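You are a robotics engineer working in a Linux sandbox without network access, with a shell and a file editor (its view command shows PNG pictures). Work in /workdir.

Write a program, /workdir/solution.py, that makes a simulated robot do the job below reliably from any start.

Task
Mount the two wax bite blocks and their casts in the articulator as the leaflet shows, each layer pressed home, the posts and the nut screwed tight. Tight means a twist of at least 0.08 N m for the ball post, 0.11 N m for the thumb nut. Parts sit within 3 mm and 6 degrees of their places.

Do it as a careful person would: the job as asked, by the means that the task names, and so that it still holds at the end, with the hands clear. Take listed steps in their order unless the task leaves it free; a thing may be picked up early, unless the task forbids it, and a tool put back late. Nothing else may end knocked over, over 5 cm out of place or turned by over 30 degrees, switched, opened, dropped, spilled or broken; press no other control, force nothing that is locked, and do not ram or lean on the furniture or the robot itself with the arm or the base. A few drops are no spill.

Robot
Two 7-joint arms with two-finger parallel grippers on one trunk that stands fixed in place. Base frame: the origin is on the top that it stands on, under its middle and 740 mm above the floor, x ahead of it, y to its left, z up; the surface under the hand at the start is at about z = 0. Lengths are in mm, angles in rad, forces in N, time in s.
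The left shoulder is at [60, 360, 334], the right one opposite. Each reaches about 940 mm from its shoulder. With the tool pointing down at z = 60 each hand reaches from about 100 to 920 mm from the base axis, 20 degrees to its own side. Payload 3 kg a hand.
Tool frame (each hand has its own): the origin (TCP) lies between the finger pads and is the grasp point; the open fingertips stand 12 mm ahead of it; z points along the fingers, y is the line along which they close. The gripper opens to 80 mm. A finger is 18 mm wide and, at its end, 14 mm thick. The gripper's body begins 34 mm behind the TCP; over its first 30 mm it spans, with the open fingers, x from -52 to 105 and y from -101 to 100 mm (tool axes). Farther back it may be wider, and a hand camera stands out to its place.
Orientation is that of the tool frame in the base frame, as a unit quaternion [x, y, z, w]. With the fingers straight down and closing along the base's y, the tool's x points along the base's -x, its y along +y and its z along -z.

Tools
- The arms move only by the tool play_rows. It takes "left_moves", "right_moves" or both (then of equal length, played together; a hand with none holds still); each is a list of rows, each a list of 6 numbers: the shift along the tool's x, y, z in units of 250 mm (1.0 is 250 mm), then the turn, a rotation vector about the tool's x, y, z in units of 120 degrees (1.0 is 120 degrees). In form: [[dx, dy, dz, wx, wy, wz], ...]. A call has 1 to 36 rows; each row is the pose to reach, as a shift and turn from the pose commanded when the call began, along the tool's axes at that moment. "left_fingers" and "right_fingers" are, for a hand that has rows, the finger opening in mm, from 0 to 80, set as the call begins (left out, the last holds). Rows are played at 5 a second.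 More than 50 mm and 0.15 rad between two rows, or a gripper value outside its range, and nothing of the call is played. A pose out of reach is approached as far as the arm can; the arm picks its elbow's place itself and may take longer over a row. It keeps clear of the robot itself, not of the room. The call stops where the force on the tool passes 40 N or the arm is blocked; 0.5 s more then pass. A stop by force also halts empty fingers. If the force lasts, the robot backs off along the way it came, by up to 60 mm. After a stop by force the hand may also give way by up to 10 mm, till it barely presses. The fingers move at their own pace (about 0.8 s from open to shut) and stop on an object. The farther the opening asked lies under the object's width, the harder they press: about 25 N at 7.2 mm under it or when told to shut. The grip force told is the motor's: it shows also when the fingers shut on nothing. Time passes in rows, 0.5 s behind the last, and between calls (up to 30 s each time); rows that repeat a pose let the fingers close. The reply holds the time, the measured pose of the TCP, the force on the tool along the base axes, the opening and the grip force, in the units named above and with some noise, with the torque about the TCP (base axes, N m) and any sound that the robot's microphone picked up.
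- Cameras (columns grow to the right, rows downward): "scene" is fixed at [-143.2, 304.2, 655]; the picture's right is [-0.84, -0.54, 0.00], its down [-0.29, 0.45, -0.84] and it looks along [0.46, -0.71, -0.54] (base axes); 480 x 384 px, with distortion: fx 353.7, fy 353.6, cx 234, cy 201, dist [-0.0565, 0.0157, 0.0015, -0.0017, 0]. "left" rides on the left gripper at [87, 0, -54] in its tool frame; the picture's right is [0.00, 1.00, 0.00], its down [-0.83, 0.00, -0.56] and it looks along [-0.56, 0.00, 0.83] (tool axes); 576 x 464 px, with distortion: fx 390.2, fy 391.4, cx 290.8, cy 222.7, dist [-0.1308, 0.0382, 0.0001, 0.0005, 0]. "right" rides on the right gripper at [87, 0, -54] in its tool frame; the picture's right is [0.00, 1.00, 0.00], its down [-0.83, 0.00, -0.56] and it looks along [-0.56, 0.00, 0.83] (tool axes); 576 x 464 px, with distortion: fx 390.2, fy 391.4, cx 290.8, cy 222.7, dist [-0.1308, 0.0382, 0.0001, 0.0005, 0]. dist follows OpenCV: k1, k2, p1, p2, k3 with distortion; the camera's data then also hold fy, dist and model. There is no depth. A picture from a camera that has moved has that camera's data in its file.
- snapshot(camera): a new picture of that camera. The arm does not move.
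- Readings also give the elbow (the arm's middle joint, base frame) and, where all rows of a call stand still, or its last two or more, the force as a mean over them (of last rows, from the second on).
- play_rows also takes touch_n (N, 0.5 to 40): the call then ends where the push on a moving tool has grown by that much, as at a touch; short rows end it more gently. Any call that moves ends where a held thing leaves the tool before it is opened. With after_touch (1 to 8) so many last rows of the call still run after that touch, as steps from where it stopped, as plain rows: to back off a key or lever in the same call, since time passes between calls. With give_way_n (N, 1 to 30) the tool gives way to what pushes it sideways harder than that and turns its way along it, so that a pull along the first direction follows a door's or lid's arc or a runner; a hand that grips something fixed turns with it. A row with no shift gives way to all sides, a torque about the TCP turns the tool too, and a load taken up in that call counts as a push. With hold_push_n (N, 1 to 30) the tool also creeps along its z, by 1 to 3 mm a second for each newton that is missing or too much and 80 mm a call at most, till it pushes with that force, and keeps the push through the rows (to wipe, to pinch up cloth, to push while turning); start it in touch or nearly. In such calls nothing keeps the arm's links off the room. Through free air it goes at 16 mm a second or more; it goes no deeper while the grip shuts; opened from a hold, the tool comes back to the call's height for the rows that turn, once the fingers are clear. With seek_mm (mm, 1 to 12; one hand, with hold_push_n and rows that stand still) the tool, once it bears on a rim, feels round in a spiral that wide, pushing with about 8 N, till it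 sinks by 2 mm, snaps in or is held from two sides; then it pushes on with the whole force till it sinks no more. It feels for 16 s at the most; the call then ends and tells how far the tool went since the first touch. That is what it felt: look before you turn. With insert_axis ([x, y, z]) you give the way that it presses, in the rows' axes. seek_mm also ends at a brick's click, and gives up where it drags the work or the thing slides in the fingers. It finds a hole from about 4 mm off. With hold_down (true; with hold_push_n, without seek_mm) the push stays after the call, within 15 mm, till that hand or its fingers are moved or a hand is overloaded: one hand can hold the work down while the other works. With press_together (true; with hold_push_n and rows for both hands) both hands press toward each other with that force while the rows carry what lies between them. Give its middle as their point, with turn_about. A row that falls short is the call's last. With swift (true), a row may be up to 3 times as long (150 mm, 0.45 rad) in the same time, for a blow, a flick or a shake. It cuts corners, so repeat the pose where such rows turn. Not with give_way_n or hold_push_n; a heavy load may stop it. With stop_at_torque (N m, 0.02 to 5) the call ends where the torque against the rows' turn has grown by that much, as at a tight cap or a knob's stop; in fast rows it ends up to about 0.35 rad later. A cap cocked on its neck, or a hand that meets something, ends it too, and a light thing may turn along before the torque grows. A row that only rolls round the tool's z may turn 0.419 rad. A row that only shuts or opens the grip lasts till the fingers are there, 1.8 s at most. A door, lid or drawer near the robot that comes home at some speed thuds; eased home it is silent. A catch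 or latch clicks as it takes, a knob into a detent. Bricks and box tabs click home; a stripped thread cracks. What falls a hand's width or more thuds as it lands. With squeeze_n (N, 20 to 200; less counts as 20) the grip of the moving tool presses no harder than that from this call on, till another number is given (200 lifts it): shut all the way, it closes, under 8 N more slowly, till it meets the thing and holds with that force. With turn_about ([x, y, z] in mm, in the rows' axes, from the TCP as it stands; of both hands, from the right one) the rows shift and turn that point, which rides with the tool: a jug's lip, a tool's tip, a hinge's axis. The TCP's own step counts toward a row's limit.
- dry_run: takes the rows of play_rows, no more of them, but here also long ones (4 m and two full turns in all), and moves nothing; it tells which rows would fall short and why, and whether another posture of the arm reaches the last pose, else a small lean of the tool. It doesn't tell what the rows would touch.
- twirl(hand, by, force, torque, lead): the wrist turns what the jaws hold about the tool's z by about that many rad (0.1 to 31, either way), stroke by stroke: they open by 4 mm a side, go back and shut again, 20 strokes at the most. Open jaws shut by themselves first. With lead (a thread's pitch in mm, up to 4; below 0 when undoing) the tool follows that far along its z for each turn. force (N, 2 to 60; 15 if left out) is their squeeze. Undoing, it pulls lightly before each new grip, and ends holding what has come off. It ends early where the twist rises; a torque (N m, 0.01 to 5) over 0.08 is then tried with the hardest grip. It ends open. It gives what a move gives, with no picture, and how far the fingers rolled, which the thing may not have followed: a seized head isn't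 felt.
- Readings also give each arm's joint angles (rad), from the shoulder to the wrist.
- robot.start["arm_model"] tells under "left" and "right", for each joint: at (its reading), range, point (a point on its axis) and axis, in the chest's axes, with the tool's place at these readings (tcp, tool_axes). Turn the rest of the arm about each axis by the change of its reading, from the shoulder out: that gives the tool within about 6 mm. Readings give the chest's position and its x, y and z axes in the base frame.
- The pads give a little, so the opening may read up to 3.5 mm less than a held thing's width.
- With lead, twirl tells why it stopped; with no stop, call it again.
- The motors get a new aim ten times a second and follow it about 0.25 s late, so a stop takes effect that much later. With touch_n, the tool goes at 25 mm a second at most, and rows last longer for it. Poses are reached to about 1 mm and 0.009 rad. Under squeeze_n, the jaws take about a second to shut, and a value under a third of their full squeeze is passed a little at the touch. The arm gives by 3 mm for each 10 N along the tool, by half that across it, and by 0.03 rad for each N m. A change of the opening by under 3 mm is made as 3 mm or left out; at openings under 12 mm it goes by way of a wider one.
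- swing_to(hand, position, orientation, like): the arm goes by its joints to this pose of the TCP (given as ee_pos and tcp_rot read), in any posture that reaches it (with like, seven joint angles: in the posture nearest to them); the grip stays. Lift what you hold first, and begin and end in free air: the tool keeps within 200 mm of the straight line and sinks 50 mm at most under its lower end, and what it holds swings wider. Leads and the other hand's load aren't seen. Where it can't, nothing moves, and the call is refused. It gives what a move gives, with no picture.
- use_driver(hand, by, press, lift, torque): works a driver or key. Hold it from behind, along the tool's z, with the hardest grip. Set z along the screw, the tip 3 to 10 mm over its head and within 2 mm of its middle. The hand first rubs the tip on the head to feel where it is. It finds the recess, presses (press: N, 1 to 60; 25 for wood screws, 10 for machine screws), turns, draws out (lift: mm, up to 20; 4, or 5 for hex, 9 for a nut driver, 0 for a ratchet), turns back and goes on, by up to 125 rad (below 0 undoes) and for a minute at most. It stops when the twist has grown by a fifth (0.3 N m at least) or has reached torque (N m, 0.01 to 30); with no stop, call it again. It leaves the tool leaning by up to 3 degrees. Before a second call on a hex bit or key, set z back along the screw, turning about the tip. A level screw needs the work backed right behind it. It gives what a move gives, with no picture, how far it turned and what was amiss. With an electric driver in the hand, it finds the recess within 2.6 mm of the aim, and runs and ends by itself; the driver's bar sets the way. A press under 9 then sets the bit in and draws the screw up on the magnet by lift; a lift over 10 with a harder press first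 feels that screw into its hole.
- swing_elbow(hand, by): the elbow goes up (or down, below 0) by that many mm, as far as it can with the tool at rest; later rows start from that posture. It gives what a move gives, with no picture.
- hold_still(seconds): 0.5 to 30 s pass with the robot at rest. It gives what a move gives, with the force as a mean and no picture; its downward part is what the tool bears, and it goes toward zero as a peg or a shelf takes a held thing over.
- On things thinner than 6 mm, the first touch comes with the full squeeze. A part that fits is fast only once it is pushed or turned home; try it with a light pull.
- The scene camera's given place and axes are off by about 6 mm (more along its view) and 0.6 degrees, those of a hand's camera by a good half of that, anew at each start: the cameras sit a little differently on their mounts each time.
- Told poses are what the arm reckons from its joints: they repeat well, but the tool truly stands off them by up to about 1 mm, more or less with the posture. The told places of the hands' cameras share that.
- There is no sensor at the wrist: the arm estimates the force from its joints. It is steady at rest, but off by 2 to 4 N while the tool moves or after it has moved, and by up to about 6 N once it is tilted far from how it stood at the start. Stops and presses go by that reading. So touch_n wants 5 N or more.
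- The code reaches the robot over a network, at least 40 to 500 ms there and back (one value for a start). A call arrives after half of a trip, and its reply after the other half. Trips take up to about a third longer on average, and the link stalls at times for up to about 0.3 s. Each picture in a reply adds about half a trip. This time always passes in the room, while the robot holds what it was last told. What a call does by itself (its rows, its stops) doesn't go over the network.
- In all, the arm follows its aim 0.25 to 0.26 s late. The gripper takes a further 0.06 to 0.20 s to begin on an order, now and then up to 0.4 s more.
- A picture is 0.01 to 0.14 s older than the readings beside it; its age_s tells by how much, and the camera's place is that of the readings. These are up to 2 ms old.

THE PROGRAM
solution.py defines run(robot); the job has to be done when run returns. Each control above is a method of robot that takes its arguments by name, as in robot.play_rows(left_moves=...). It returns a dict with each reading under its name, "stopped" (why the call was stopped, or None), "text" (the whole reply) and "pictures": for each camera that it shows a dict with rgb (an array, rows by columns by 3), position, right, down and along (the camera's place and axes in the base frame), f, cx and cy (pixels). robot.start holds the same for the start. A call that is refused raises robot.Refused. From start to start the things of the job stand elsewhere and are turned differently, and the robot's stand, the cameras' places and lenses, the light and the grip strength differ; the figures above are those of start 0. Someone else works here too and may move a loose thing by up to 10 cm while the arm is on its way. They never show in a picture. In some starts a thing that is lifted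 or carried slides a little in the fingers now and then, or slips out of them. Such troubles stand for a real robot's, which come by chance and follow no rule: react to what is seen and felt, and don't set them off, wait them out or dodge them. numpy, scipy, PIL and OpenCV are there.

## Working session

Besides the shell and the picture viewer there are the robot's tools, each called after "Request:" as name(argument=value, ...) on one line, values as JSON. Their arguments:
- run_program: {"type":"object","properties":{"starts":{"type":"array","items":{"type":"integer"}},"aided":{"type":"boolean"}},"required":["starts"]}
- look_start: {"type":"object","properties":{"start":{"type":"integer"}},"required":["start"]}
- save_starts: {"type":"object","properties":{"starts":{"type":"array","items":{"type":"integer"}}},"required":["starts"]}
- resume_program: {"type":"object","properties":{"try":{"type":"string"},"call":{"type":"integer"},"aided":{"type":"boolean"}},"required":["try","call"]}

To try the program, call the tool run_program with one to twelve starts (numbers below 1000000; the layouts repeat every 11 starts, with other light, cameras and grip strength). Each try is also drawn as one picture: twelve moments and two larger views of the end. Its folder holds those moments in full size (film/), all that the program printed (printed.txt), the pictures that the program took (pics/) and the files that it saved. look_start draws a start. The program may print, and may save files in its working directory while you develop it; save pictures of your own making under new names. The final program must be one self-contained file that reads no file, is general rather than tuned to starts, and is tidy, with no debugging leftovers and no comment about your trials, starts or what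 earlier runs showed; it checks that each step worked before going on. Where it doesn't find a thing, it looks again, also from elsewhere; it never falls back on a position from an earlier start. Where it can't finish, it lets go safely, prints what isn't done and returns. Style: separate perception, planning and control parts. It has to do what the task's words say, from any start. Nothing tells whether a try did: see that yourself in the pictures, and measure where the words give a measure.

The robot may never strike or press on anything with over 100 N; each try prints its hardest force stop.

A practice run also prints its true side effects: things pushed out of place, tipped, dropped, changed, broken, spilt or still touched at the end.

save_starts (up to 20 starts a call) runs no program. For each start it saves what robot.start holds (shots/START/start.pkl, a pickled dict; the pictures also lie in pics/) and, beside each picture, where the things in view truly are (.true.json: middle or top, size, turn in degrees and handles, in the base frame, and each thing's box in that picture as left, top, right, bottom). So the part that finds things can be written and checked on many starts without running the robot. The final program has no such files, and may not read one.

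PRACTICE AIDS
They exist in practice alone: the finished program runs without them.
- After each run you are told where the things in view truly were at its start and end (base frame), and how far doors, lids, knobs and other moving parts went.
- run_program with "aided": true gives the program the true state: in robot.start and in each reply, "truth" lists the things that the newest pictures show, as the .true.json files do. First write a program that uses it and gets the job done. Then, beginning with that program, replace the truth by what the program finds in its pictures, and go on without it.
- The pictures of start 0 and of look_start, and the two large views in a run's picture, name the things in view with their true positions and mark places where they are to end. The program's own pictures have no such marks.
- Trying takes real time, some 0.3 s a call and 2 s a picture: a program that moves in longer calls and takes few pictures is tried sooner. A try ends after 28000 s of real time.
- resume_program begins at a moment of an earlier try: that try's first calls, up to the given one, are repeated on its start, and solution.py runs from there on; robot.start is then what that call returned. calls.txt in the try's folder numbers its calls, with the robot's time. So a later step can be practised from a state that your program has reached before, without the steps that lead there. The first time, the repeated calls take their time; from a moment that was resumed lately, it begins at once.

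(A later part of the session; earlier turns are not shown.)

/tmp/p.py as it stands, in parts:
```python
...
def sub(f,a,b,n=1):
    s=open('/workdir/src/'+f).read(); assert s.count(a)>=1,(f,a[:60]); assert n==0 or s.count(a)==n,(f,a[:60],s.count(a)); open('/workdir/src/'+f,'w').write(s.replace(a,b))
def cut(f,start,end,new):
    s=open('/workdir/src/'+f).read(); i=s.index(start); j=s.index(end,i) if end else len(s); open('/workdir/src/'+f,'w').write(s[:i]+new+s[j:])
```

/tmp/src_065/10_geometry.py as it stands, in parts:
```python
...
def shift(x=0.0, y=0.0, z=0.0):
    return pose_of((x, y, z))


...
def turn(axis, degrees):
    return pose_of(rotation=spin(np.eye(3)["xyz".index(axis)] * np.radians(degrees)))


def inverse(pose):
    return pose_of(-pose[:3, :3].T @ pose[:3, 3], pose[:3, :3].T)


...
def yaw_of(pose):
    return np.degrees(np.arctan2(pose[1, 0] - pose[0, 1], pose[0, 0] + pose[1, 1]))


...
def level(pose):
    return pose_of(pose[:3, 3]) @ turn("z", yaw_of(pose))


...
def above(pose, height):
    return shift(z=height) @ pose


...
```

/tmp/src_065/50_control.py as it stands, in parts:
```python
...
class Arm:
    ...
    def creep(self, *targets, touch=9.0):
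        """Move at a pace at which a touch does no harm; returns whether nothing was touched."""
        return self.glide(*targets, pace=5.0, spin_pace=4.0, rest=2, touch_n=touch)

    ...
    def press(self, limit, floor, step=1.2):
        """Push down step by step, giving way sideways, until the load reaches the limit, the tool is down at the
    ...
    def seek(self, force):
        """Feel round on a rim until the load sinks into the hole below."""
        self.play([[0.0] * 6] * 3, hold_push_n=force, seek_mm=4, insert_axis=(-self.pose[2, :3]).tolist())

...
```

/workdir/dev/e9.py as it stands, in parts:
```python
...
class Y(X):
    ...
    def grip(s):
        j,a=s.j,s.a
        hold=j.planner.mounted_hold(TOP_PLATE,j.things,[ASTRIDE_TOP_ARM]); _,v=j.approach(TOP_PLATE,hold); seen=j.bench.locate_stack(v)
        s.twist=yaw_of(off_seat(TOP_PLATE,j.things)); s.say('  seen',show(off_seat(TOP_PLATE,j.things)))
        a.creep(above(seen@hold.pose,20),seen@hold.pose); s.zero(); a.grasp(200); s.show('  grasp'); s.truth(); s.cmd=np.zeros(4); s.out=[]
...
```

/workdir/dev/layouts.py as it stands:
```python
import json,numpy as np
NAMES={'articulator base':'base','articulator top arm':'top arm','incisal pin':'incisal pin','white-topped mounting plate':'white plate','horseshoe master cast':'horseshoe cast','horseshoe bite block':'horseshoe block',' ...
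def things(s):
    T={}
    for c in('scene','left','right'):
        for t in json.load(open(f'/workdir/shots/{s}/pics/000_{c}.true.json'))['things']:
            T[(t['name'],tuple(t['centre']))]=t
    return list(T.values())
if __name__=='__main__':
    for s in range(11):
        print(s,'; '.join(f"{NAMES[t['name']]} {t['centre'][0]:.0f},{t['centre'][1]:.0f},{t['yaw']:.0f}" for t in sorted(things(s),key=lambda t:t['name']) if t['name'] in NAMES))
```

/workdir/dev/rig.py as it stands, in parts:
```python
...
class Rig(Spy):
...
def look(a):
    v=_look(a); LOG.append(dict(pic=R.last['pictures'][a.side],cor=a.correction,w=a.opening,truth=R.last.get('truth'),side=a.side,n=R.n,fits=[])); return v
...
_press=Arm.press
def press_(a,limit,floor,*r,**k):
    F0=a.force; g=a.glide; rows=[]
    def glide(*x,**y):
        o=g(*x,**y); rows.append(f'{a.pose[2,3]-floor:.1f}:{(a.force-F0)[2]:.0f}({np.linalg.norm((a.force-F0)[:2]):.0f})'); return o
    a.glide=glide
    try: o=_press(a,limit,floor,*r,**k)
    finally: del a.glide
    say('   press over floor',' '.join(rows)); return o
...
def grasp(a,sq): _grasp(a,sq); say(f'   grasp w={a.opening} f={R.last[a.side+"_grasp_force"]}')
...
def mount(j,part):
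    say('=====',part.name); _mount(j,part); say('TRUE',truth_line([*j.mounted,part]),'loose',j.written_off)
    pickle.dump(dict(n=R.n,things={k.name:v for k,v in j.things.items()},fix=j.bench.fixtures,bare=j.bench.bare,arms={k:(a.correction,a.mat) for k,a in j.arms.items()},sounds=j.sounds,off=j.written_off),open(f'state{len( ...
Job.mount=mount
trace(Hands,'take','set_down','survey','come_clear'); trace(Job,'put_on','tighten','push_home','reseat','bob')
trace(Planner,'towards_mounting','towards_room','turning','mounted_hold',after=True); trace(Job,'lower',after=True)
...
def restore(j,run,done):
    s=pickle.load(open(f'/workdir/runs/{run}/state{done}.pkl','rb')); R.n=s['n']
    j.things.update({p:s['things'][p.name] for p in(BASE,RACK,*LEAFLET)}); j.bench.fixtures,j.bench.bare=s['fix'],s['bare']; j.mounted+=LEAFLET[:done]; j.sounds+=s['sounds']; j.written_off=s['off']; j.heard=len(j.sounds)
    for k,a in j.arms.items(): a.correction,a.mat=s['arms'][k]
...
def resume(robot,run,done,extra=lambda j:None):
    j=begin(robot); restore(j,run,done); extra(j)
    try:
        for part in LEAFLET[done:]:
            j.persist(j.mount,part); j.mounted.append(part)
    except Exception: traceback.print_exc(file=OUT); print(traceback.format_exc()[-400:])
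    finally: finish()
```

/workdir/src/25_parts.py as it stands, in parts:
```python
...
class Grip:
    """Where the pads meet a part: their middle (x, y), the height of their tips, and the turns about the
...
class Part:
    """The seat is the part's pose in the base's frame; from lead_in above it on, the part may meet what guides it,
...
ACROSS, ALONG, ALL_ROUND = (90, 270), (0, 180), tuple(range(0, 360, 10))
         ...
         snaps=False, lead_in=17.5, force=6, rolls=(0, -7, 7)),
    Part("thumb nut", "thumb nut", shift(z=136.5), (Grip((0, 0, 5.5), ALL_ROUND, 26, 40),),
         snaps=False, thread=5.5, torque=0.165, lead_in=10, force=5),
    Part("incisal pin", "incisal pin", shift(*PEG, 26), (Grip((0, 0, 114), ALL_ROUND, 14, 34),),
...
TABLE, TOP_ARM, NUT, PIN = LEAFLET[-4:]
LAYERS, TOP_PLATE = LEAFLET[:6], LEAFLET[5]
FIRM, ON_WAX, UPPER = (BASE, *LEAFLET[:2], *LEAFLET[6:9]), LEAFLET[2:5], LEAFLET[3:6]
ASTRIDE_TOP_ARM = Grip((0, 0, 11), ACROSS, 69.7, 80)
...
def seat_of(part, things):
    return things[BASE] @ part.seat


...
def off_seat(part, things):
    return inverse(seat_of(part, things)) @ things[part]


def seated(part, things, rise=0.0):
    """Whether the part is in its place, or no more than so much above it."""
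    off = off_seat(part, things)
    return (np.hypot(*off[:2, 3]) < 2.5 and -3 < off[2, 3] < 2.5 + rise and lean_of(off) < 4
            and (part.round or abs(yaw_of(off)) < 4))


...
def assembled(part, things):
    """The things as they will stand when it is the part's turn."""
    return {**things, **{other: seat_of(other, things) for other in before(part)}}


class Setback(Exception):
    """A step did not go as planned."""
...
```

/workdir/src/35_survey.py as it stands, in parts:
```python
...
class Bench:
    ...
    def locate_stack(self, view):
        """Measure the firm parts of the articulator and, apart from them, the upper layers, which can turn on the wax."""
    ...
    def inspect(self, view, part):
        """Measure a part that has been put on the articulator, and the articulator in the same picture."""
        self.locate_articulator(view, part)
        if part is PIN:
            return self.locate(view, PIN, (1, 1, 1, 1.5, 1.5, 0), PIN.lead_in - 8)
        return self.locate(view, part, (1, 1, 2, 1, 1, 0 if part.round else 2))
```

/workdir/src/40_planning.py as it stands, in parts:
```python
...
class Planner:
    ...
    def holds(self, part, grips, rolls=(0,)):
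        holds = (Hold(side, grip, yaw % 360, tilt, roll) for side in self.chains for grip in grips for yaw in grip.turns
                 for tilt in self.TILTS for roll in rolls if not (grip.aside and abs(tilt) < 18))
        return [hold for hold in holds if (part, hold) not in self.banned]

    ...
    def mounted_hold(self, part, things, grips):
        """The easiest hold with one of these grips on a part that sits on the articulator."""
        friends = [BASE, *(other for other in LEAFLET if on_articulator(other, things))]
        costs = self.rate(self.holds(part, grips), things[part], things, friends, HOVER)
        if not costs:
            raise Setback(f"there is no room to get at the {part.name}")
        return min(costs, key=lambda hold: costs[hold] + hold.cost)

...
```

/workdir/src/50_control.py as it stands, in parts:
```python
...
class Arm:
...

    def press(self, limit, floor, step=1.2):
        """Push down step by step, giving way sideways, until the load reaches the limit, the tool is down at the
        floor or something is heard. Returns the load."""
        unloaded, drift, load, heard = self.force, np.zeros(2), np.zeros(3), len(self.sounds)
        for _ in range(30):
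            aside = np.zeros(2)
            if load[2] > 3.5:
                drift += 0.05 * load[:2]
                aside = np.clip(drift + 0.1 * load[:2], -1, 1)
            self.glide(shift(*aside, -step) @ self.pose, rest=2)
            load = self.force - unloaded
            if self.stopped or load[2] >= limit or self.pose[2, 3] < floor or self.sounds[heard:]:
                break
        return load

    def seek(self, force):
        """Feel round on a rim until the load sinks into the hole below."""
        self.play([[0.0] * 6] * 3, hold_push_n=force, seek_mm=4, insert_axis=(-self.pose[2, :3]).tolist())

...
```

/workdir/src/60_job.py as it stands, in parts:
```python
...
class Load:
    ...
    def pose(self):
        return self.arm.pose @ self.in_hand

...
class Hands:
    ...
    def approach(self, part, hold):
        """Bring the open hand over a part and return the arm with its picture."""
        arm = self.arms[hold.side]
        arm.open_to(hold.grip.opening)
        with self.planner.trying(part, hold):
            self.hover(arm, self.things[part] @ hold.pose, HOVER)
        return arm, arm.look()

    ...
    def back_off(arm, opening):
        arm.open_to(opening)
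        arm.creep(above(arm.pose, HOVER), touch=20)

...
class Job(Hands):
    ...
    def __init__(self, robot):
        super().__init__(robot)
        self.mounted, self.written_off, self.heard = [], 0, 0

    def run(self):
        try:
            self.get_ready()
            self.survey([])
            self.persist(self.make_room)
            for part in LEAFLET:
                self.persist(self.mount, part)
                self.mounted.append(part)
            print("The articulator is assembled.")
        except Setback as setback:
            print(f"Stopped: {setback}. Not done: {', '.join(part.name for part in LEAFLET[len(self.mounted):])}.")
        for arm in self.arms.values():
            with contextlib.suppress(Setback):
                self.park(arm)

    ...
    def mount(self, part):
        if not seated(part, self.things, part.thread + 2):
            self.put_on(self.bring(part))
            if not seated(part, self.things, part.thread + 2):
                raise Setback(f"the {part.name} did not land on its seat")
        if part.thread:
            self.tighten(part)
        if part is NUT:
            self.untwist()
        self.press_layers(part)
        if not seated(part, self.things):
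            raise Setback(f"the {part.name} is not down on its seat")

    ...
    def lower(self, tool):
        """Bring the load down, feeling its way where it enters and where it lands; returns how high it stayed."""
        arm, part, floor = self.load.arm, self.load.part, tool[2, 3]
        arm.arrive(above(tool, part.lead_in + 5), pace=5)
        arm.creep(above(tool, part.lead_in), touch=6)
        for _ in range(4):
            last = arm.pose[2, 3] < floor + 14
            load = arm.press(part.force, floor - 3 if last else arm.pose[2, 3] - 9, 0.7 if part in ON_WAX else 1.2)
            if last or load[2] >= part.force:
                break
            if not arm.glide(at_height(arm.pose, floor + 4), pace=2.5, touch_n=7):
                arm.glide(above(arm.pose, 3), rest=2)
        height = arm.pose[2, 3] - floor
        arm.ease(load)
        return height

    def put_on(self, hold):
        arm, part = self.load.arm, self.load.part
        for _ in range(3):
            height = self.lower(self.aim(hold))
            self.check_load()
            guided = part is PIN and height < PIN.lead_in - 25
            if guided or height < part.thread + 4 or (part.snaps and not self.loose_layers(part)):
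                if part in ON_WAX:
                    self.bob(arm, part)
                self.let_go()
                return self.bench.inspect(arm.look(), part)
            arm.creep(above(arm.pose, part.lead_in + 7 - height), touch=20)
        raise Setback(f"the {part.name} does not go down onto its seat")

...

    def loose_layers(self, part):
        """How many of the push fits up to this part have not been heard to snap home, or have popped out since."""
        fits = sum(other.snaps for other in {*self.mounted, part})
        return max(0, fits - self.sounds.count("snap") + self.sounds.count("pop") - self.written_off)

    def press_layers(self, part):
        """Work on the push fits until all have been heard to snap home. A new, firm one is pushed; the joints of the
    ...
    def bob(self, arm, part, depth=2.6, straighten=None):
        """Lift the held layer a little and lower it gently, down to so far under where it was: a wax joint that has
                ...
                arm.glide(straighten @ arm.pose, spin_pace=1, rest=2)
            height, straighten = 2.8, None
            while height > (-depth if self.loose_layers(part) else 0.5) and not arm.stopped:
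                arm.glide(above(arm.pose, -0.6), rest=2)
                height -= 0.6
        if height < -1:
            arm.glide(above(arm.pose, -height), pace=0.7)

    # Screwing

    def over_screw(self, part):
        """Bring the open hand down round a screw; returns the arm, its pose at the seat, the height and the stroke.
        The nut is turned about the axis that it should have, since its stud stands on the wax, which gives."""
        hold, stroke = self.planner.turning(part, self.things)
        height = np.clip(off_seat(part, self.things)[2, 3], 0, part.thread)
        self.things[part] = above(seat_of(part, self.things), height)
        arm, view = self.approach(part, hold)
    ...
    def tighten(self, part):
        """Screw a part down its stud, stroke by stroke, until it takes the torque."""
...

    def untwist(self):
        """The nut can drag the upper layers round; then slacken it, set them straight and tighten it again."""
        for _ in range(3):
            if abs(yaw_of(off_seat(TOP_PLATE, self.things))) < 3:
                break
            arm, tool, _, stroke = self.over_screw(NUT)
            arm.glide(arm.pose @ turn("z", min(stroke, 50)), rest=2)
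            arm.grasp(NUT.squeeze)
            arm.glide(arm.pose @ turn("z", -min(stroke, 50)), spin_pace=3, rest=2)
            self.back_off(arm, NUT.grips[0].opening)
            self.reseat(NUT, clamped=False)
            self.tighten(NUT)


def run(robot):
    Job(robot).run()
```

```bash
cd /workdir; cat runs/$(ls runs | tail -1)/x.txt | grep -v "^hold" | cut -c1-300
```

```text
TRIAL 0
  T horc 0,-0,-0 y1 | horb 0,-0,-1 y1 | palb 0,-0,-0 y1 | keyc 0,-0,-0 y1 | blup 0,-0,-1 y1
   knead 7 1.0 0.0:-0(-0,-0) 1.1:-0(-1,-1) 2.2:-1(0,-2) 2.3:2(0,-1) 2.3:4(0,-0) 2.3:8(0,2) 2.1:9(-2,1) 2.2:8(-1,0) 2.2:8(1,-2) 2.2:8(2,0) 2.2:8(2,0) 2.2:9(1,2) 2.2:9(1,2) 2.2:8(-1,0) 2.2:8(-2,-2)
   knead 7 2.0 2.1:8(-3,-2) 2.3:8(-1,-5) 2.3:8(1,-5) 2.3:8(3,-4) 2.1:9(4,-1) 2.1:9(1,1) 2.2:9(-0,1) 2.1:8(-2,-2) 2.1:6(-2,-3)
   knead 12 1.5 2.1:8(-2,-3) 2.1:10(-2,-2) 2.8:19(0,3) POP 2.3:11(-1,-1) SNAP 1.9:12(-0,0) SNAP
   up -1.4:-2(2,-1) -1.3:-1(3,-3)
  T horc 0,-0,-0 y1 | horb 0,-0,-0 y1 | palb 0,-0,-0 y1 | keyc 0,-0,1 y1 | blup 0,-0,0 y1
loose 0
TRIAL 1
  twirl ['pop']
  T horc 0,-0,-0 y1 | horb -1,-0,-1 y1 | palb -1,-0,-0 y1 | keyc -1,0,-0 y1 | blup -1,0,-1 y1
   knead 7 1.0 0.0:-0(0,0) 1.1:1(0,-0) 2.2:1(0,-0) 2.6:4(1,-2) 2.6:6(1,-2) 2.6:8(2,-3) 2.6:8(-0,-3) 2.6:8(-0,-3) 2.4:8(1,-4) 2.4:8(2,-3) 2.3:8(3,-1) 2.6:7(1,2) 2.6:7(1,2) 2.6:7(-1,1) 2.6:8(-1,-1)
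   knead 7 2.0 2.6:7(-2,-1) 2.4:8(-0,-3) 2.4:8(2,-3) 2.2:7(3,-2) 2.5:7(2,1) 2.2:6(1,3) 2.1:4(-1,3) 2.2:6(-3,1) 2.4:6(-3,-0)
   knead 12 1.5 2.4:9(-1,-0) 2.5:11(0,-1) 2.0:14(-1,-0) SNAP
   up -1.1:-2(-0,1) -0.8:-2(1,-0)
  T horc 0,-0,-0 y1 | horb 0,-0,-0 y1 | palb -0,-0,-0 y0 | keyc 0,-0,1 y1 | blup 0,-0,0 y1
loose 0
TRIAL 2
   load 1.2:0(-0,-0) 2.0:-0(-0,-1) 2.3:2(-1,-0) 2.3:4(-0,-1) 2.3:7(0,-2) 2.4:8(0,-1)
   side 2.5:8(0,-0) 2.4:9(3,-0) 2.8:10(3,-1) POP -1.2:-1(-0,-0) -1.3:-1(-1,-1)
  T horc 0,-0,-0 y1 | horb 1,-0,-1 y1 | palb 1,-0,-0 y0 | keyc 1,-0,-0 y0 | blup 1,-0,-1 y0
   knead 7 1.0 0.0:0(-0,0) 1.2:1(1,-0) 2.4:1(1,0) 2.6:3(1,0) 2.6:5(1,-1) 2.6:8(2,-2) 2.6:7(-0,-1) 2.6:7(-0,-1) 2.7:7(2,-2) 2.7:6(2,-1) 2.6:6(4,1) 2.6:6(4,1) 3.0:5(2,3) 3.0:5(0,2) 3.0:6(0,0)
   knead 7 2.0 3.0:8(1,-1) 3.0:8(-1,-1) 2.9:8(1,-3) 2.6:8(3,-2) 2.8:8(4,-2) 2.7:7(4,3) 2.8:9(3,4) 2.4:7(-0,3) 2.5:8(-3,1) 2.8:9(-3,-0)
   knead 12 1.5 2.8:11(-3,1) 2.4:17(1,-2) SNAP
   up -0.8:-1(2,-2) -0.6:-2(1,-0)
  T horc 0,-0,-0 y1 | horb 0,-0,-0 y1 | palb 0,-0,-0 y1 | keyc 0,-0,1 y1 | blup 0,-0,0 y1
loose 0
TRIAL 3
  twirl []
   load 0.9:-1(0,0) 2.4:-0(-0,1) 3.3:0(0,0) 5.0:-0(0,-1) 5.9:0(-0,-1) 6.0:3(-1,-1) 6.0:5(-1,-2) 6.1:7(-1,-2) 6.1:11(-3,-2)
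   side 6.0:11(-3,-2) 6.0:12(-4,0) 5.9:11(-4,2) 6.0:11(-4,2) 6.5:10(-3,2) POP -1.3:0(1,-2) -1.2:0(1,-4)
  T horc 0,-0,-0 y1 | horb 0,-0,-1 y1 | palb 0,-0,-0 y1 | keyc 0,-0,-0 y1 | blup 0,-0,-1 y1
   knead 7 1.0 0.0:-0(0,0) 1.1:0(0,-0) 1.9:1(-0,-1) 2.0:4(-1,-2) 2.0:7(-1,-2) 2.0:9(-1,-3) 2.0:8(-2,-1) 1.9:8(-2,-3) 1.9:8(0,-1) 1.9:8(0,-1) 1.9:7(2,1) 1.8:7(1,2) 1.9:7(1,2) 1.9:7(-0,2) 2.0:8(-2,-0)
   knead 7 2.0 1.9:7(-3,1) 1.8:9(-1,-3) 1.7:9(3,-3) 1.8:8(4,-1) 2.0:6(4,1) 2.0:6(3,2) 2.0:6(0,3) 1.9:7(-1,2) 1.9:7(-1,-1)
   knead 12 1.5 1.9:9(-1,-1) 1.4:13(-1,-3) SNAP
   up -0.4:1(2,0) -0.3:2(2,-1)
  T horc 0,-0,-0 y1 | horb 0,-0,-0 y1 | palb 0,-0,-0 y1 | keyc 0,-0,1 y1 | blup 0,-0,0 y1
loose 0
TRIAL 4
   load 1.0:-1(-1,-1) 2.8:0(-0,-1) 3.5:1(-0,-1) 3.8:3(-0,-1) 3.8:6(-0,-2) 3.8:8(-1,-3) 3.8:10(-1,-4)
   side 3.8:12(-3,-5) 3.9:13(-3,-5) 3.8:9(-2,-2) 3.7:10(-4,-5) 3.7:11(-5,-6) 3.9:9(-2,-4) -1.0:-2(1,-2) -0.8:0(-0,-1)
  T horc 0,-0,-0 y1 | horb 0,-0,-0 y1 | palb -0,-0,-0 y0 | keyc 0,-0,1 y1 | blup 0,-0,0 y1
   knead 7 1.0 0.1:-0(0,-0)
   up -1.0:-1(-1,0) -1.0:-1(-1,0)
  T horc 0,-0,-0 y1 | horb 0,-0,-0 y1 | palb -0,-0,-0 y0 | keyc 0,-0,1 y1 | blup 0,-0,0 y1
loose 0
TRIAL 5
  twirl ['pop']
  T horc 0,-0,-0 y1 | horb -0,-0,-1 y0 | palb -0,-0,-0 y0 | keyc 0,-0,-0 y0 | blup 0,-0,-1 y0
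   knead 7 1.0 0.0:-0(0,0) 0.3:3(-2,2) 0.4:6(-1,0) 0.4:8(-2,-1) 0.4:8(-4,-1) 0.4:10(-3,-3) 0.4:8(-2,-1) 0.4:8(1,-1) 0.4:9(0,0) 0.4:9(1,1) 0.4:9(-0,2) 0.4:9(-0,2) 0.4:9(-2,0)
   knead 7 2.0 0.4:10(-3,-2) 0.2:8(-2,-2) 0.2:8(1,-3) 0.2:8(2,-1) 0.3:9(4,1) 0.1:8(2,3) 0.1:9(-1,3) 0.2:9(-3,2) 0.2:10(-3,-2)
   knead 12 1.5 0.3:9(-2,-1) -0.1:15(-3,-2) SNAP
   up -1.0:-1(-0,-0) -1.3:-0(-0,-0)
  T horc 0,-1,-0 y1 | horb 0,-1,-0 y1 | palb -0,-1,-0 y0 | keyc 0,-1,1 y1 | blup 0,-1,0 y1
loose 0
TRIAL 6
   load 1.3:0(-1,0) 2.6:0(-1,0) 3.4:1(-1,-0) 4.9:1(-0,-0) 5.2:3(0,-0) 5.2:6(0,-1) 5.2:8(-0,-2) 5.3:10(-0,-3)
   side 5.3:8(0,-0) 5.2:8(0,0) 5.3:7(1,-1) 5.4:5(1,-2) 5.3:5(3,-1) 5.7:7(2,-0) POP -0.4:0(1,0) -1.1:-0(2,-1)
  T horc 0,-1,-0 y1 | horb 0,-1,-1 y1 | palb -0,-1,-0 y0 | keyc 0,-1,-0 y1 | blup 0,-1,-1 y1
   knead 7 1.0 0.0:-0(0,-0) 1.1:0(-0,-0) 2.4:0(1,-1) 3.2:-0(1,-1) 3.2:2(1,-2) 3.3:6(0,-3) 3.3:8(-0,-4) 3.3:7(-1,-2) 3.3:8(-0,-4) 3.3:8(-0,-4) 3.3:7(2,-4) 3.3:7(2,-2) 3.3:7(3,0) 3.3:7(1,1) 3.3:7(1,1) 3.3:7(-1,-2)
   knead 7 2.0 3.5:7(-3,-1) 3.5:8(-0,-3) 3.5:8(1,-2) 3.4:8(4,1) 3.3:7(4,2) 3.3:7(2,4) 3.3:7(1,4) 3.4:8(-2,1) 3.2:8(-1,-2)
   knead 12 1.5 3.2:10(-1,-2) 3.3:11(-2,-0) 2.9:15(-1,-3) SNAP
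   up -0.8:-0(1,0) -0.6:-1(0,-0)
  T horc 0,-1,-0 y1 | horb 0,-1,-0 y1 | palb -0,-1,-0 y0 | keyc 0,-0,1 y1 | blup 0,-1,0 y1
loose 0
```

```bash
cd /workdir; cp -r src /tmp/src_072; cat /tmp/p.py; cat > /tmp/ed1.py <<'E'
import sys; sys.path.insert(0,'/tmp')
from p import *
cut('50_control.py','    def press(self','    def seek(self','''    def press(self, limit, floor, step=1.2, until=lambda: False):
        """Push down step by step, giving way sideways, until the load reaches the limit, the tool is down at the
        floor or the condition holds. Returns the load."""
        unloaded, drift, load = self.force, np.zeros(2), np.zeros(3)
        for _ in range(30):
            aside = np.zeros(2)
            if load[2] > 3.5:
                drift += 0.05 * load[:2]
                aside = np.clip(drift + 0.1 * load[:2], -1, 1)
            self.glide(shift(*aside, -step) @ self.pose, rest=2)
            load = self.force - unloaded
            if self.stopped or load[2] >= limit or self.pose[2, 3] < floor or until():
                break
        return load

    def knead(self, radius, until):
        """Keep the load and go round a small circle, until the condition holds."""
        circle = [(0, 0), *((radius * np.cos(a), radius * np.sin(a)) for a in np.arange(9) * np.pi / 4), (0, 0)]
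        for step in np.diff(circle, axis=0):
            if self.stopped or until():
                break
            self.glide(shift(*step) @ self.pose, rest=2)

''')
sub('25_parts.py','''    Part("thumb nut", "thumb nut", shift(z=136.5), (Grip((0, 0, 5.5), ALL_ROUND, 26, 40),),
         snaps=False,''','''    Part("thumb nut", "thumb nut", shift(z=136.5), (Grip((0, 0, 5.5), ALL_ROUND, 26, 40),),
         Grip((0, 0, 14.8), ALL_ROUND, 0, 0), snaps=False,''')
sub('60_job.py','self.mounted, self.written_off, self.heard = [], 0, 0','self.mounted, self.loose_before = [], 0')
sub('60_job.py','''                self.mounted.append(part)
            print("The articulator is assembled.")''','''                self.mounted.append(part)
                self.loose_before = self.loose_fits(part)
            print("Not done: a layer was not heard to snap home." if self.loose_before else "The articulator is assembled.")''')
sub('60_job.py','''        self.press_layers(part)
        if not seated(part, self.things):''','''        if part.push or part is PIN:
            self.press_home(NUT if part is PIN else part)
        if not seated(part, self.things):''')
sub('60_job.py','''            load = arm.press(part.force, floor - 3 if last else arm.pose[2, 3] - 9, 0.7 if part in ON_WAX else 1.2)
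''','''            load = arm.press(part.force, floor - 3 if last else arm.pose[2, 3] - 9, 0.7 if part in ON_WAX else 1.2,
                             lambda: part.snaps and self.home(part))
''')
sub('60_job.py','''            if guided or height < part.thread + 4 or (part.snaps and not self.loose_layers(part)):
                if part in ON_WAX:
                    self.bob(arm, part)
''','''            if guided or height < part.thread + 4 or (part.snaps and self.home(part)):
''')
cut('60_job.py','    def loose_layers(self','    # Screwing','''    def loose_fits(self, part):
        """How many of the push fits up to this part have not been heard to snap home, or have popped out since."""
        fits = sum(other.snaps for other in {*self.mounted, part})
        return max(0, fits - self.sounds.count("snap") + self.sounds.count("pop"))

    def home(self, part):
        """Whether the part and all the layers under it have snapped home; the table stands apart from them."""
        return self.loose_fits(part) <= (self.loose_before if part is TABLE else 0)

    def press_home(self, part):
        """Push on a part with the fingertips until it is home. This also takes the joints of the wax under it
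        home again, which pop out under a side load."""
        for attempt, force in enumerate((26, 26, 32, 20, 36, 26)):
            if self.home(part):
                break
            hold = self.planner.mounted_hold(part, self.things, [part.push])
            arm, view = self.approach(part, hold)
            self.bench.inspect(view, part)
            tool = seat_of(part, self.things) @ level(off_seat(part, self.things)) @ hold.pose
            arm.creep(above(tool, 6))
            arm.press(force, tool[2, 3] - 10, until=lambda: self.home(part))
            if attempt:
                arm.knead(1 + attempt / 3, until=lambda: self.home(part))
            arm.glide(above(arm.pose, 20), pace=2.5)
            arm.creep(above(tool, HOVER), touch=20)
            self.bench.inspect(arm.look(), part)

''')
cut('60_job.py','    def untwist(self','def run(robot)','''    def untwist(self):
        """The nut can drag the upper layers round; then slacken it, set them straight and tighten it again."""
        for _ in range(3):
            if abs(yaw_of(off_seat(TOP_PLATE, self.things))) < 2.2:
                break
            arm, tool, _, stroke = self.over_screw(NUT)
            arm.glide(arm.pose @ turn("z", min(stroke, 50)), rest=2)
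            arm.grasp(NUT.squeeze)
            arm.glide(arm.pose @ turn("z", -min(stroke, 50)), spin_pace=3, rest=2)
            self.back_off(arm, NUT.grips[0].opening)
            self.straighten()
            self.tighten(NUT)

    def straighten(self):
        """Take the top plate where it sits, raise it a little with the layers that hang on it, and turn it back."""
        hold = self.planner.mounted_hold(TOP_PLATE, self.things, [ASTRIDE_TOP_ARM])
        arm, view = self.approach(TOP_PLATE, hold)
        seen = self.bench.locate_stack(view)
        if not arm.creep(above(seen @ hold.pose, 20), seen @ hold.pose):
            raise Setback(f"the hand did not get down to the {TOP_PLATE.name}")
        arm.grasp(TOP_PLATE.squeeze)
        back = seen @ turn("z", -1.2 * yaw_of(off_seat(TOP_PLATE, self.things))) @ inverse(seen)
        arm.glide(above(arm.pose, 2.8), pace=0.7, rest=2)
        arm.glide(back @ arm.pose, spin_pace=1, rest=2)
        arm.glide(above(arm.pose, -2.8), pace=0.7, rest=2)
        self.back_off(arm, hold.grip.opening)
        self.bench.locate_stack(arm.look())


''')
E
python /tmp/ed1.py
sed -i "s/,'loose',j.written_off)/,'loose',j.loose_fits(part))/; s/off=j.written_off/off=j.loose_fits(part)/; s/j.written_off=s\['off'\]; j.heard=len(j.sounds)/j.loose_before=s['off']/; s/'push_home','reseat','bob'/'press_home','straighten'/; s/j.persist(j.mount,part); j.mounted.append(part)/j.persist(j.mount,part); j.mounted.append(part); j.loose_before=j.loose_fits(part)/" dev/rig.py
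sed -i "s/^def press_(a,limit,floor/def press_(a,limit,floor/" dev/rig.py; cat dev/core.py; cat src/35_survey.py
```

```text
import re
def sub(f,a,b,n=1):
    s=open('/workdir/src/'+f).read(); assert s.count(a)>=1,(f,a[:60]); assert n==0 or s.count(a)==n,(f,a[:60],s.count(a)); open('/workdir/src/'+f,'w').write(s.replace(a,b))
def cut(f,start,end,new):
    s=open('/workdir/src/'+f).read(); i=s.index(start); j=s.index(end,i) if end else len(s); open('/workdir/src/'+f,'w').write(s[:i]+new+s[j:])
import glob
for _f in sorted(glob.glob('/workdir/src/*.py')):
    exec(compile(open(_f).read(),_f,'exec'))


# ----------------------------------------------------------------------------------------------
# Perception, part 3: what stands where
# ----------------------------------------------------------------------------------------------

TRUNK = np.c_[np.linspace((-30, 0, 0), (-90, 0, 500), 12), np.full(12, 65)]
LEAFLET_LEAN, LEAFLET_HEIGHT = 30.0, 270.0


def best_fit(fits):
    return max(fits, key=lambda fit: fit.support)


def camera_correction(views):
    """How a hand camera truly sits on its mount, told from where the finger pads show in pictures from one pose."""
    tool, camera = views[0].tool, views[0].camera
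    scenes = [(view, finger_mesh(view.opening, (FINGER_PAD,)), []) for view in views]
    offsets = itertools.product((-5, 0, 5), (-9, -3, 3, 9), (-10, 0, 10))
    guesses = [camera @ shift(*offset) @ inverse(camera) @ tool for offset in offsets]
    fit = best_fit(fit_edges(scenes, guess, (2, 2, 4, 0.05, 0.05, 0.05), frame=camera) for guess in guesses)
    fit = fit_edges(scenes, fit.pose, (3, 3, 5, 0.25, 0.25, 0.3), frame=camera, search=False)
    return replace(fit, pose=inverse(CAMERA_MOUNT) @ inverse(fit.pose) @ camera)


def fit_widening(scenes, guess, doubt, frame=None):
    """Fit near the guess, and farther from it if that finds clearly more edges."""
    near, far = (fit_edges(scenes, guess, np.multiply(doubt, scale), frame) for scale in (1, 3))
    if far.support > near.support + 0.05:
        return best_fit([near, fit_edges(scenes, far.pose, doubt, frame)])
    return near


def measure_held(view, part, in_hand):
    """The pose of a held part in the tool frame."""
    doubt = {"post": (1, 1, 1, 2, 1, 0), "incisal pin": (1, 1, 0.5, 2, 0.1, 0)}.get(part.kind, (2, 1, 1, 2.5, 2, 2))
    scenes, guess = [(view, part.mesh, [own_fingers(view)])], view.tool @ in_hand
    fit = fit_widening(scenes, guess, doubt, view.tool)
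    for slide in (4, 8, 12, 16, 20, 24) if fit.support < 0.7 else ():
        slid = fit_edges(scenes, above(guess, -slide), np.add(doubt, (0, 0, 1, 0, 1, 0)), view.tool)
        fit = slid if slid.support > fit.support + 0.08 else fit
    if fit.support < 0.33:
        raise Setback(f"the {part.name} does not sit in the fingers as it was taken")
    return inverse(view.tool) @ fit.pose


def measure_tip(view, in_hand):
    """The held pin can swing about the line between the pads; how far it has, only its tip on a plain ground tells."""
    line = outline(view, PIN.mesh, view.tool @ in_hand, spacing=1.0)
    points, normals = (values[line.points[:, 2] < 5.1] for values in (line.points, line.normals))
    normals = normals * np.sign(((view.project(apply(view.tool @ in_hand, points))
                                  - view.project(apply(view.tool @ in_hand, (0, 0, 8)))) * normals).sum(1, keepdims=True))

    def merit(pose):
        profiles = edge_profiles(view, view.project(apply(view.tool @ pose, points)), normals, 7)
        return profiles[:, 7].mean() - profiles[:, 11:].max(1).mean() / 2

    return max((turn("y", swing) @ in_hand for swing in np.arange(-5, 5, 0.1)), key=merit)


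def standing_doubt(part, reach):
    """How far a part that stands on the bench or in the rack may be off a guess."""
    lean = 2.5 if part is PIN else 0.1
    return reach, reach, 0.5, lean, lean, 0 if part.round else 1.5 * reach


def union_mesh(parts):
    return Mesh(*[apply(part.seat, loft) for part in parts for loft in part.mesh.lofts])


def room_map(free, balls):
    """For each cell of the grid, how far it is to a cell that is not free or lies under a ball."""
    free = free.astype(np.uint8)
    for row, column, radius in np.rint(np.c_[balls[:, :2] - GRID[0, 0], balls[:, 3] + 1] / CELL).astype(int).tolist():
        cv2.circle(free, (column, row), radius, 0, -1)
    return cv2.distanceTransform(free, cv2.DIST_L2, 5) * CELL


def in_map(cells, points):
    index = np.clip(np.rint((points - GRID[0, 0]) / CELL).astype(int), 0, np.subtract(cells.shape, 1))
    return cells[index[..., 0], index[..., 1]]


class Bench:
    """The poses of the parts, balls (x, y, z, radius) that fill everything else, and the cells of bare mat."""

    def __init__(self, pedestals):
        self.pedestals = pedestals
        self.things, self.fixtures, self.bare = {}, TRUNK, np.zeros(GRID.shape[:2], bool)

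    # From above

    def survey(self, overview, mounted):
        """Find the articulator with its mounted parts, the loose parts, and what else is in the way."""
        built, loose = [BASE, *mounted], [part for part in LEAFLET if part not in mounted]
        base = self.find_stand(overview, BASE, union_mesh(built))
        found = {part: base @ part.seat for part in built}
        if any(part.kind in RACK_HOLES for part in loose):
            found[RACK] = self.find_stand(overview, RACK, RACK.mesh)
        hiders = [(part.mesh, pose) for part, pose in found.items()]
        finds = [(match + overview_fit.support, part, overview_fit.pose) for part in loose
                 for match, guess in self.guesses(overview, part, found)
                 for overview_fit in [overview.fit(part.mesh, guess, standing_doubt(part, 3), hiders)]]
        for merit, part, pose in sorted(finds, key=lambda find: -find[0]):
            if merit > 1.22 and part not in found and all(distance(pose, found.get(other, NOWHERE)) > 15 for other in loose):
                found[part] = self.by_keys(overview, part, pose)
        missing = [part.name for part in loose if part not in found]
        if missing:
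            raise NotFound(f"not found: the {' and the '.join(missing)}")
        self.things.update(found)
        self.map_room(overview.mat([(part.mesh, pose) for part, pose in self.things.items()]))

    def find_stand(self, overview, part, mesh):
        guesses = [pose for _, pose in overview.guesses(part.kind)] + ([self.things[part]] if part in self.things else [])
        fit = best_fit([Fit(NOWHERE), *(overview.fit(mesh, guess, standing_doubt(part, 3)) for guess in guesses)])
        if fit.support < 0.5:
            raise NotFound(f"not found: the {part.name}")
        return fit.pose

    def guesses(self, overview, part, found):
        """The (match, pose) pairs that are worth a fit: by hue and shape or in the rack, and where it was left."""
        if part.kind in RACK_HOLES:
            guesses = [(0.65, hole) for hole in rack_holes(part, found)]
        else:
            guesses = overview.guesses(part.kind)
        if part in self.things and on_articulator(part, self.things):
            guesses.append((0.75, found[BASE] @ inverse(self.things[BASE]) @ self.things[part]))
        return guesses

    @staticmethod
    def by_keys(overview, part, pose):
        """A plate looks the same when turned half round, but for its keys."""
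        if part.kind not in KEY_MARKS:
            return pose
        ways = [overview.fit(part.mesh, pose @ turn("z", yaw), standing_doubt(part, 3)).pose for yaw in (0, 180)]
        return max(ways, key=lambda way: overview.fit(KEY_MARKS[part.kind], way, (0.7, 0.7, 0.3, 0.1, 0.1, 2)).support)

    def map_room(self, mat):
        """The leaflet leans back from the far end of the mat. Other things are taken to be low near the articulator
        and tall away from it."""
        base, (x, y) = self.things[BASE][:2, 3], GRID.transpose(2, 0, 1)
        self.bare = mat > 0.5
        foot = np.median((x * self.bare).max(0)[np.abs(y[0] - base[1]) < 180])
        along, z = (side.ravel() for side in np.meshgrid(np.arange(-700, 700, 15), np.arange(0, LEAFLET_HEIGHT, 12)))
        leaflet = np.c_[foot + 11 + z * np.tan(np.radians(LEAFLET_LEAN)), along, z, np.full(len(z), 10)]
        taken = cv2.morphologyEx((mat < 0.5).astype(np.uint8), cv2.MORPH_OPEN, disc(2))
        cells = GRID[::6, ::6][taken[::6, ::6] > 0]
        cells = cells[(cells[:, 0] < foot - 10) & (cdist(cells, self.pedestals[:, :2]).min(1) > 100)]
        heights = np.clip(1.5 * (np.linalg.norm(cells - base, axis=1) - 350), 30, 240)
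        tops = np.c_[cells, heights - 9, np.full(len(cells), 9)]
        self.fixtures = joined([TRUNK, leaflet, tops, tops[heights > 100] * (1, 1, 0.55, 1)])

    def free_spots(self, part, *layouts):
        """Poses on the mat in which the part has most room in all of these layouts, the best first."""
        balls = joined([self.pedestals, self.fixtures, *(placed_balls(other.mesh, pose) for things in layouts
                                                         for other, pose in without(things, part).items())])
        balls = balls[balls[:, 2] < 200]
        to_any, to_tall = room_map(self.bare, balls), room_map(np.ones_like(self.bare), balls[balls[:, 2] + balls[:, 3] > 55])
        spots = GRID[::5, ::5][to_any[::5, ::5] > 10]
        spots, found = spots[np.linalg.norm(spots - self.things[BASE][:2, 3], axis=1) < 400], []
        for yaw in (0,) if part.round else yaw_of(self.things[part]) + np.arange(0, 360, 45):
            room = in_map(to_any, spots[:, None] + placed_balls(part.mesh, turn("z", yaw))[:, :2]).min(1)
            merit = np.where(room > 8, np.minimum(room, 30) + np.minimum(in_map(to_tall, spots), 125) / 2, 0)
            for rank in range(8):
                if merit.max(initial=0) > 0:
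                    spot = spots[merit.argmax()]
                    found.append((rank, -merit.max(), shift(*spot) @ turn("z", yaw)))
                    merit[np.linalg.norm(spots - spot, axis=1) < 45] = 0
        return [pose for *_, pose in sorted(found, key=lambda item: item[:2])]

    # From close by

    def hiders(self, view, *parts):
        """The bodies that may hide these parts."""
        return [own_fingers(view), *((other.mesh, pose) for other, pose in self.things.items()
                                     if other not in parts and distance(pose, self.things[parts[0]]) < 220)]

    def locate(self, view, part, doubt=None, pivot=0.0):
        """Measure a part near where it is taken to be; its lean is in doubt about a point so far up its axis."""
        guess = self.things[part]
        fit = fit_widening([(view, part.mesh, self.hiders(view, part))], guess, doubt or standing_doubt(part, 2.5),
                           guess @ shift(z=pivot))
        if fit.support < 0.4:
            raise Setback(f"the {part.name} is not where it was")
        self.things[part] = fit.pose
        return fit.pose

    def locate_standing(self, view, part):
        """Measure a part that is to be taken; the foot of one in the rack is where its hole is."""
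        if rack_hole_at(part, self.things[part], self.things) is None:
            return self.locate(view, part)
        self.locate(view, RACK)
        self.things[part] = min(rack_holes(part, self.things), key=functools.partial(distance, self.things[part]))
        return self.locate(view, part, (0.3, 0.3, 0.05, 3, 3, 0) if part is PIN else standing_doubt(part, 1.0), 15)

    def locate_articulator(self, view, part):
        """Measure the base together with what has been mounted on it before this part."""
        scene = (view, union_mesh(before(part)), self.hiders(view, *before(part)))
        fit = fit_edges([scene], at_height(level(self.things[BASE]), 0.2), (2, 2, 0.7, 0.05, 0.05, 1))
        if fit.support < 0.36:
            raise Setback("the articulator is not where it was")
        self.things.update({other: level(fit.pose) @ other.seat for other in before(part)})

    def locate_group(self, view, parts, guess, doubt, pivot):
        """Where the base would stand if these parts sat exactly on their seats, judged at the height of the pivot."""
        fit = fit_edges([(view, union_mesh(parts), self.hiders(view, *parts))], guess, doubt, above(guess, pivot))
        if fit.support < 0.36:
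            raise Setback("the articulator is not where it was")
        return above(level(fit.pose @ shift(z=pivot)), -pivot)

    def locate_stack(self, view):
        """Measure the firm parts of the articulator and, apart from them, the upper layers, which can turn on the wax."""
        built = {part: inverse(self.things[BASE]) @ pose for part, pose in self.things.items()
                 if part is not RACK and on_articulator(part, self.things)}
        self.locate_articulator(view, TOP_PLATE)
        base = self.locate_group(view, [part for part in FIRM if part in built], self.things[BASE], (1.5, 1.5, 0.7, 0.3, 0.3, 0.5), 140)
        self.things.update({part: base @ pose for part, pose in built.items()})
        upper = self.locate_group(view, UPPER, base, (1.5, 1.5, 0.7, 0.5, 0.5, 3), 110)
        self.things.update({part: upper @ part.seat for part in UPPER})
        return self.things[TOP_PLATE]

    def inspect(self, view, part):
        """Measure a part that has been put on the articulator, and the articulator in the same picture."""
        self.locate_articulator(view, part)
        if part is PIN:
            return self.locate(view, PIN, (1, 1, 1, 1.5, 1.5, 0), PIN.lead_in - 8)
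        return self.locate(view, part, (1, 1, 2, 1, 1, 0 if part.round else 2))
```

```bash
cd /workdir; cat > dev/stub.py <<'E'
import sys; sys.path.insert(0,'/workdir/dev')
from rig import run
E
cp dev/stub.py solution.py; cd /tmp && python -c "
import sys; sys.path.insert(0,'/workdir/dev'); import rig; print('ok')"; ls /workdir/shots | tr '\n' ' '; sed -n 1,12p /workdir/dev/lib2.py
```

```text
ok
0 1 10 2 3 4 40 49 5 6 7 8 9 import sys,time,pickle; sys.path.insert(0,'/workdir/dev')
from core import *
from layouts import NAMES
np.set_printoptions(precision=1,suppress=True,linewidth=200)
CENTRE={'base':-5,'top arm':-2.5,'horseshoe cast':-1,'keyed cast':-1,'horseshoe block':2,'palate block':2}
import os
_n=int(os.getcwd().split('start')[-1].split('_')[0]) if 'start' in os.getcwd() else 3; START=_n if os.path.exists(f'/workdir/shots/{_n}') else _n%11
def tpose(t):
    n=NAMES[t['name']]; return pose_of([*t['centre'][:2],t['foot_top_z'][0]])@turn('z',t['yaw'])@shift(0,-CENTRE.get(n,0),0)
def xyzr(p): r=np.degrees(spin_of(p)); return np.r_[p[:3,3],r]
KNOWN=('time','left','right','chest','stops so far')
def extra(t): return ' | '.join(l for l in t.split('\n') if not l.startswith(KNOWN) or 'out of reach' in l)
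```

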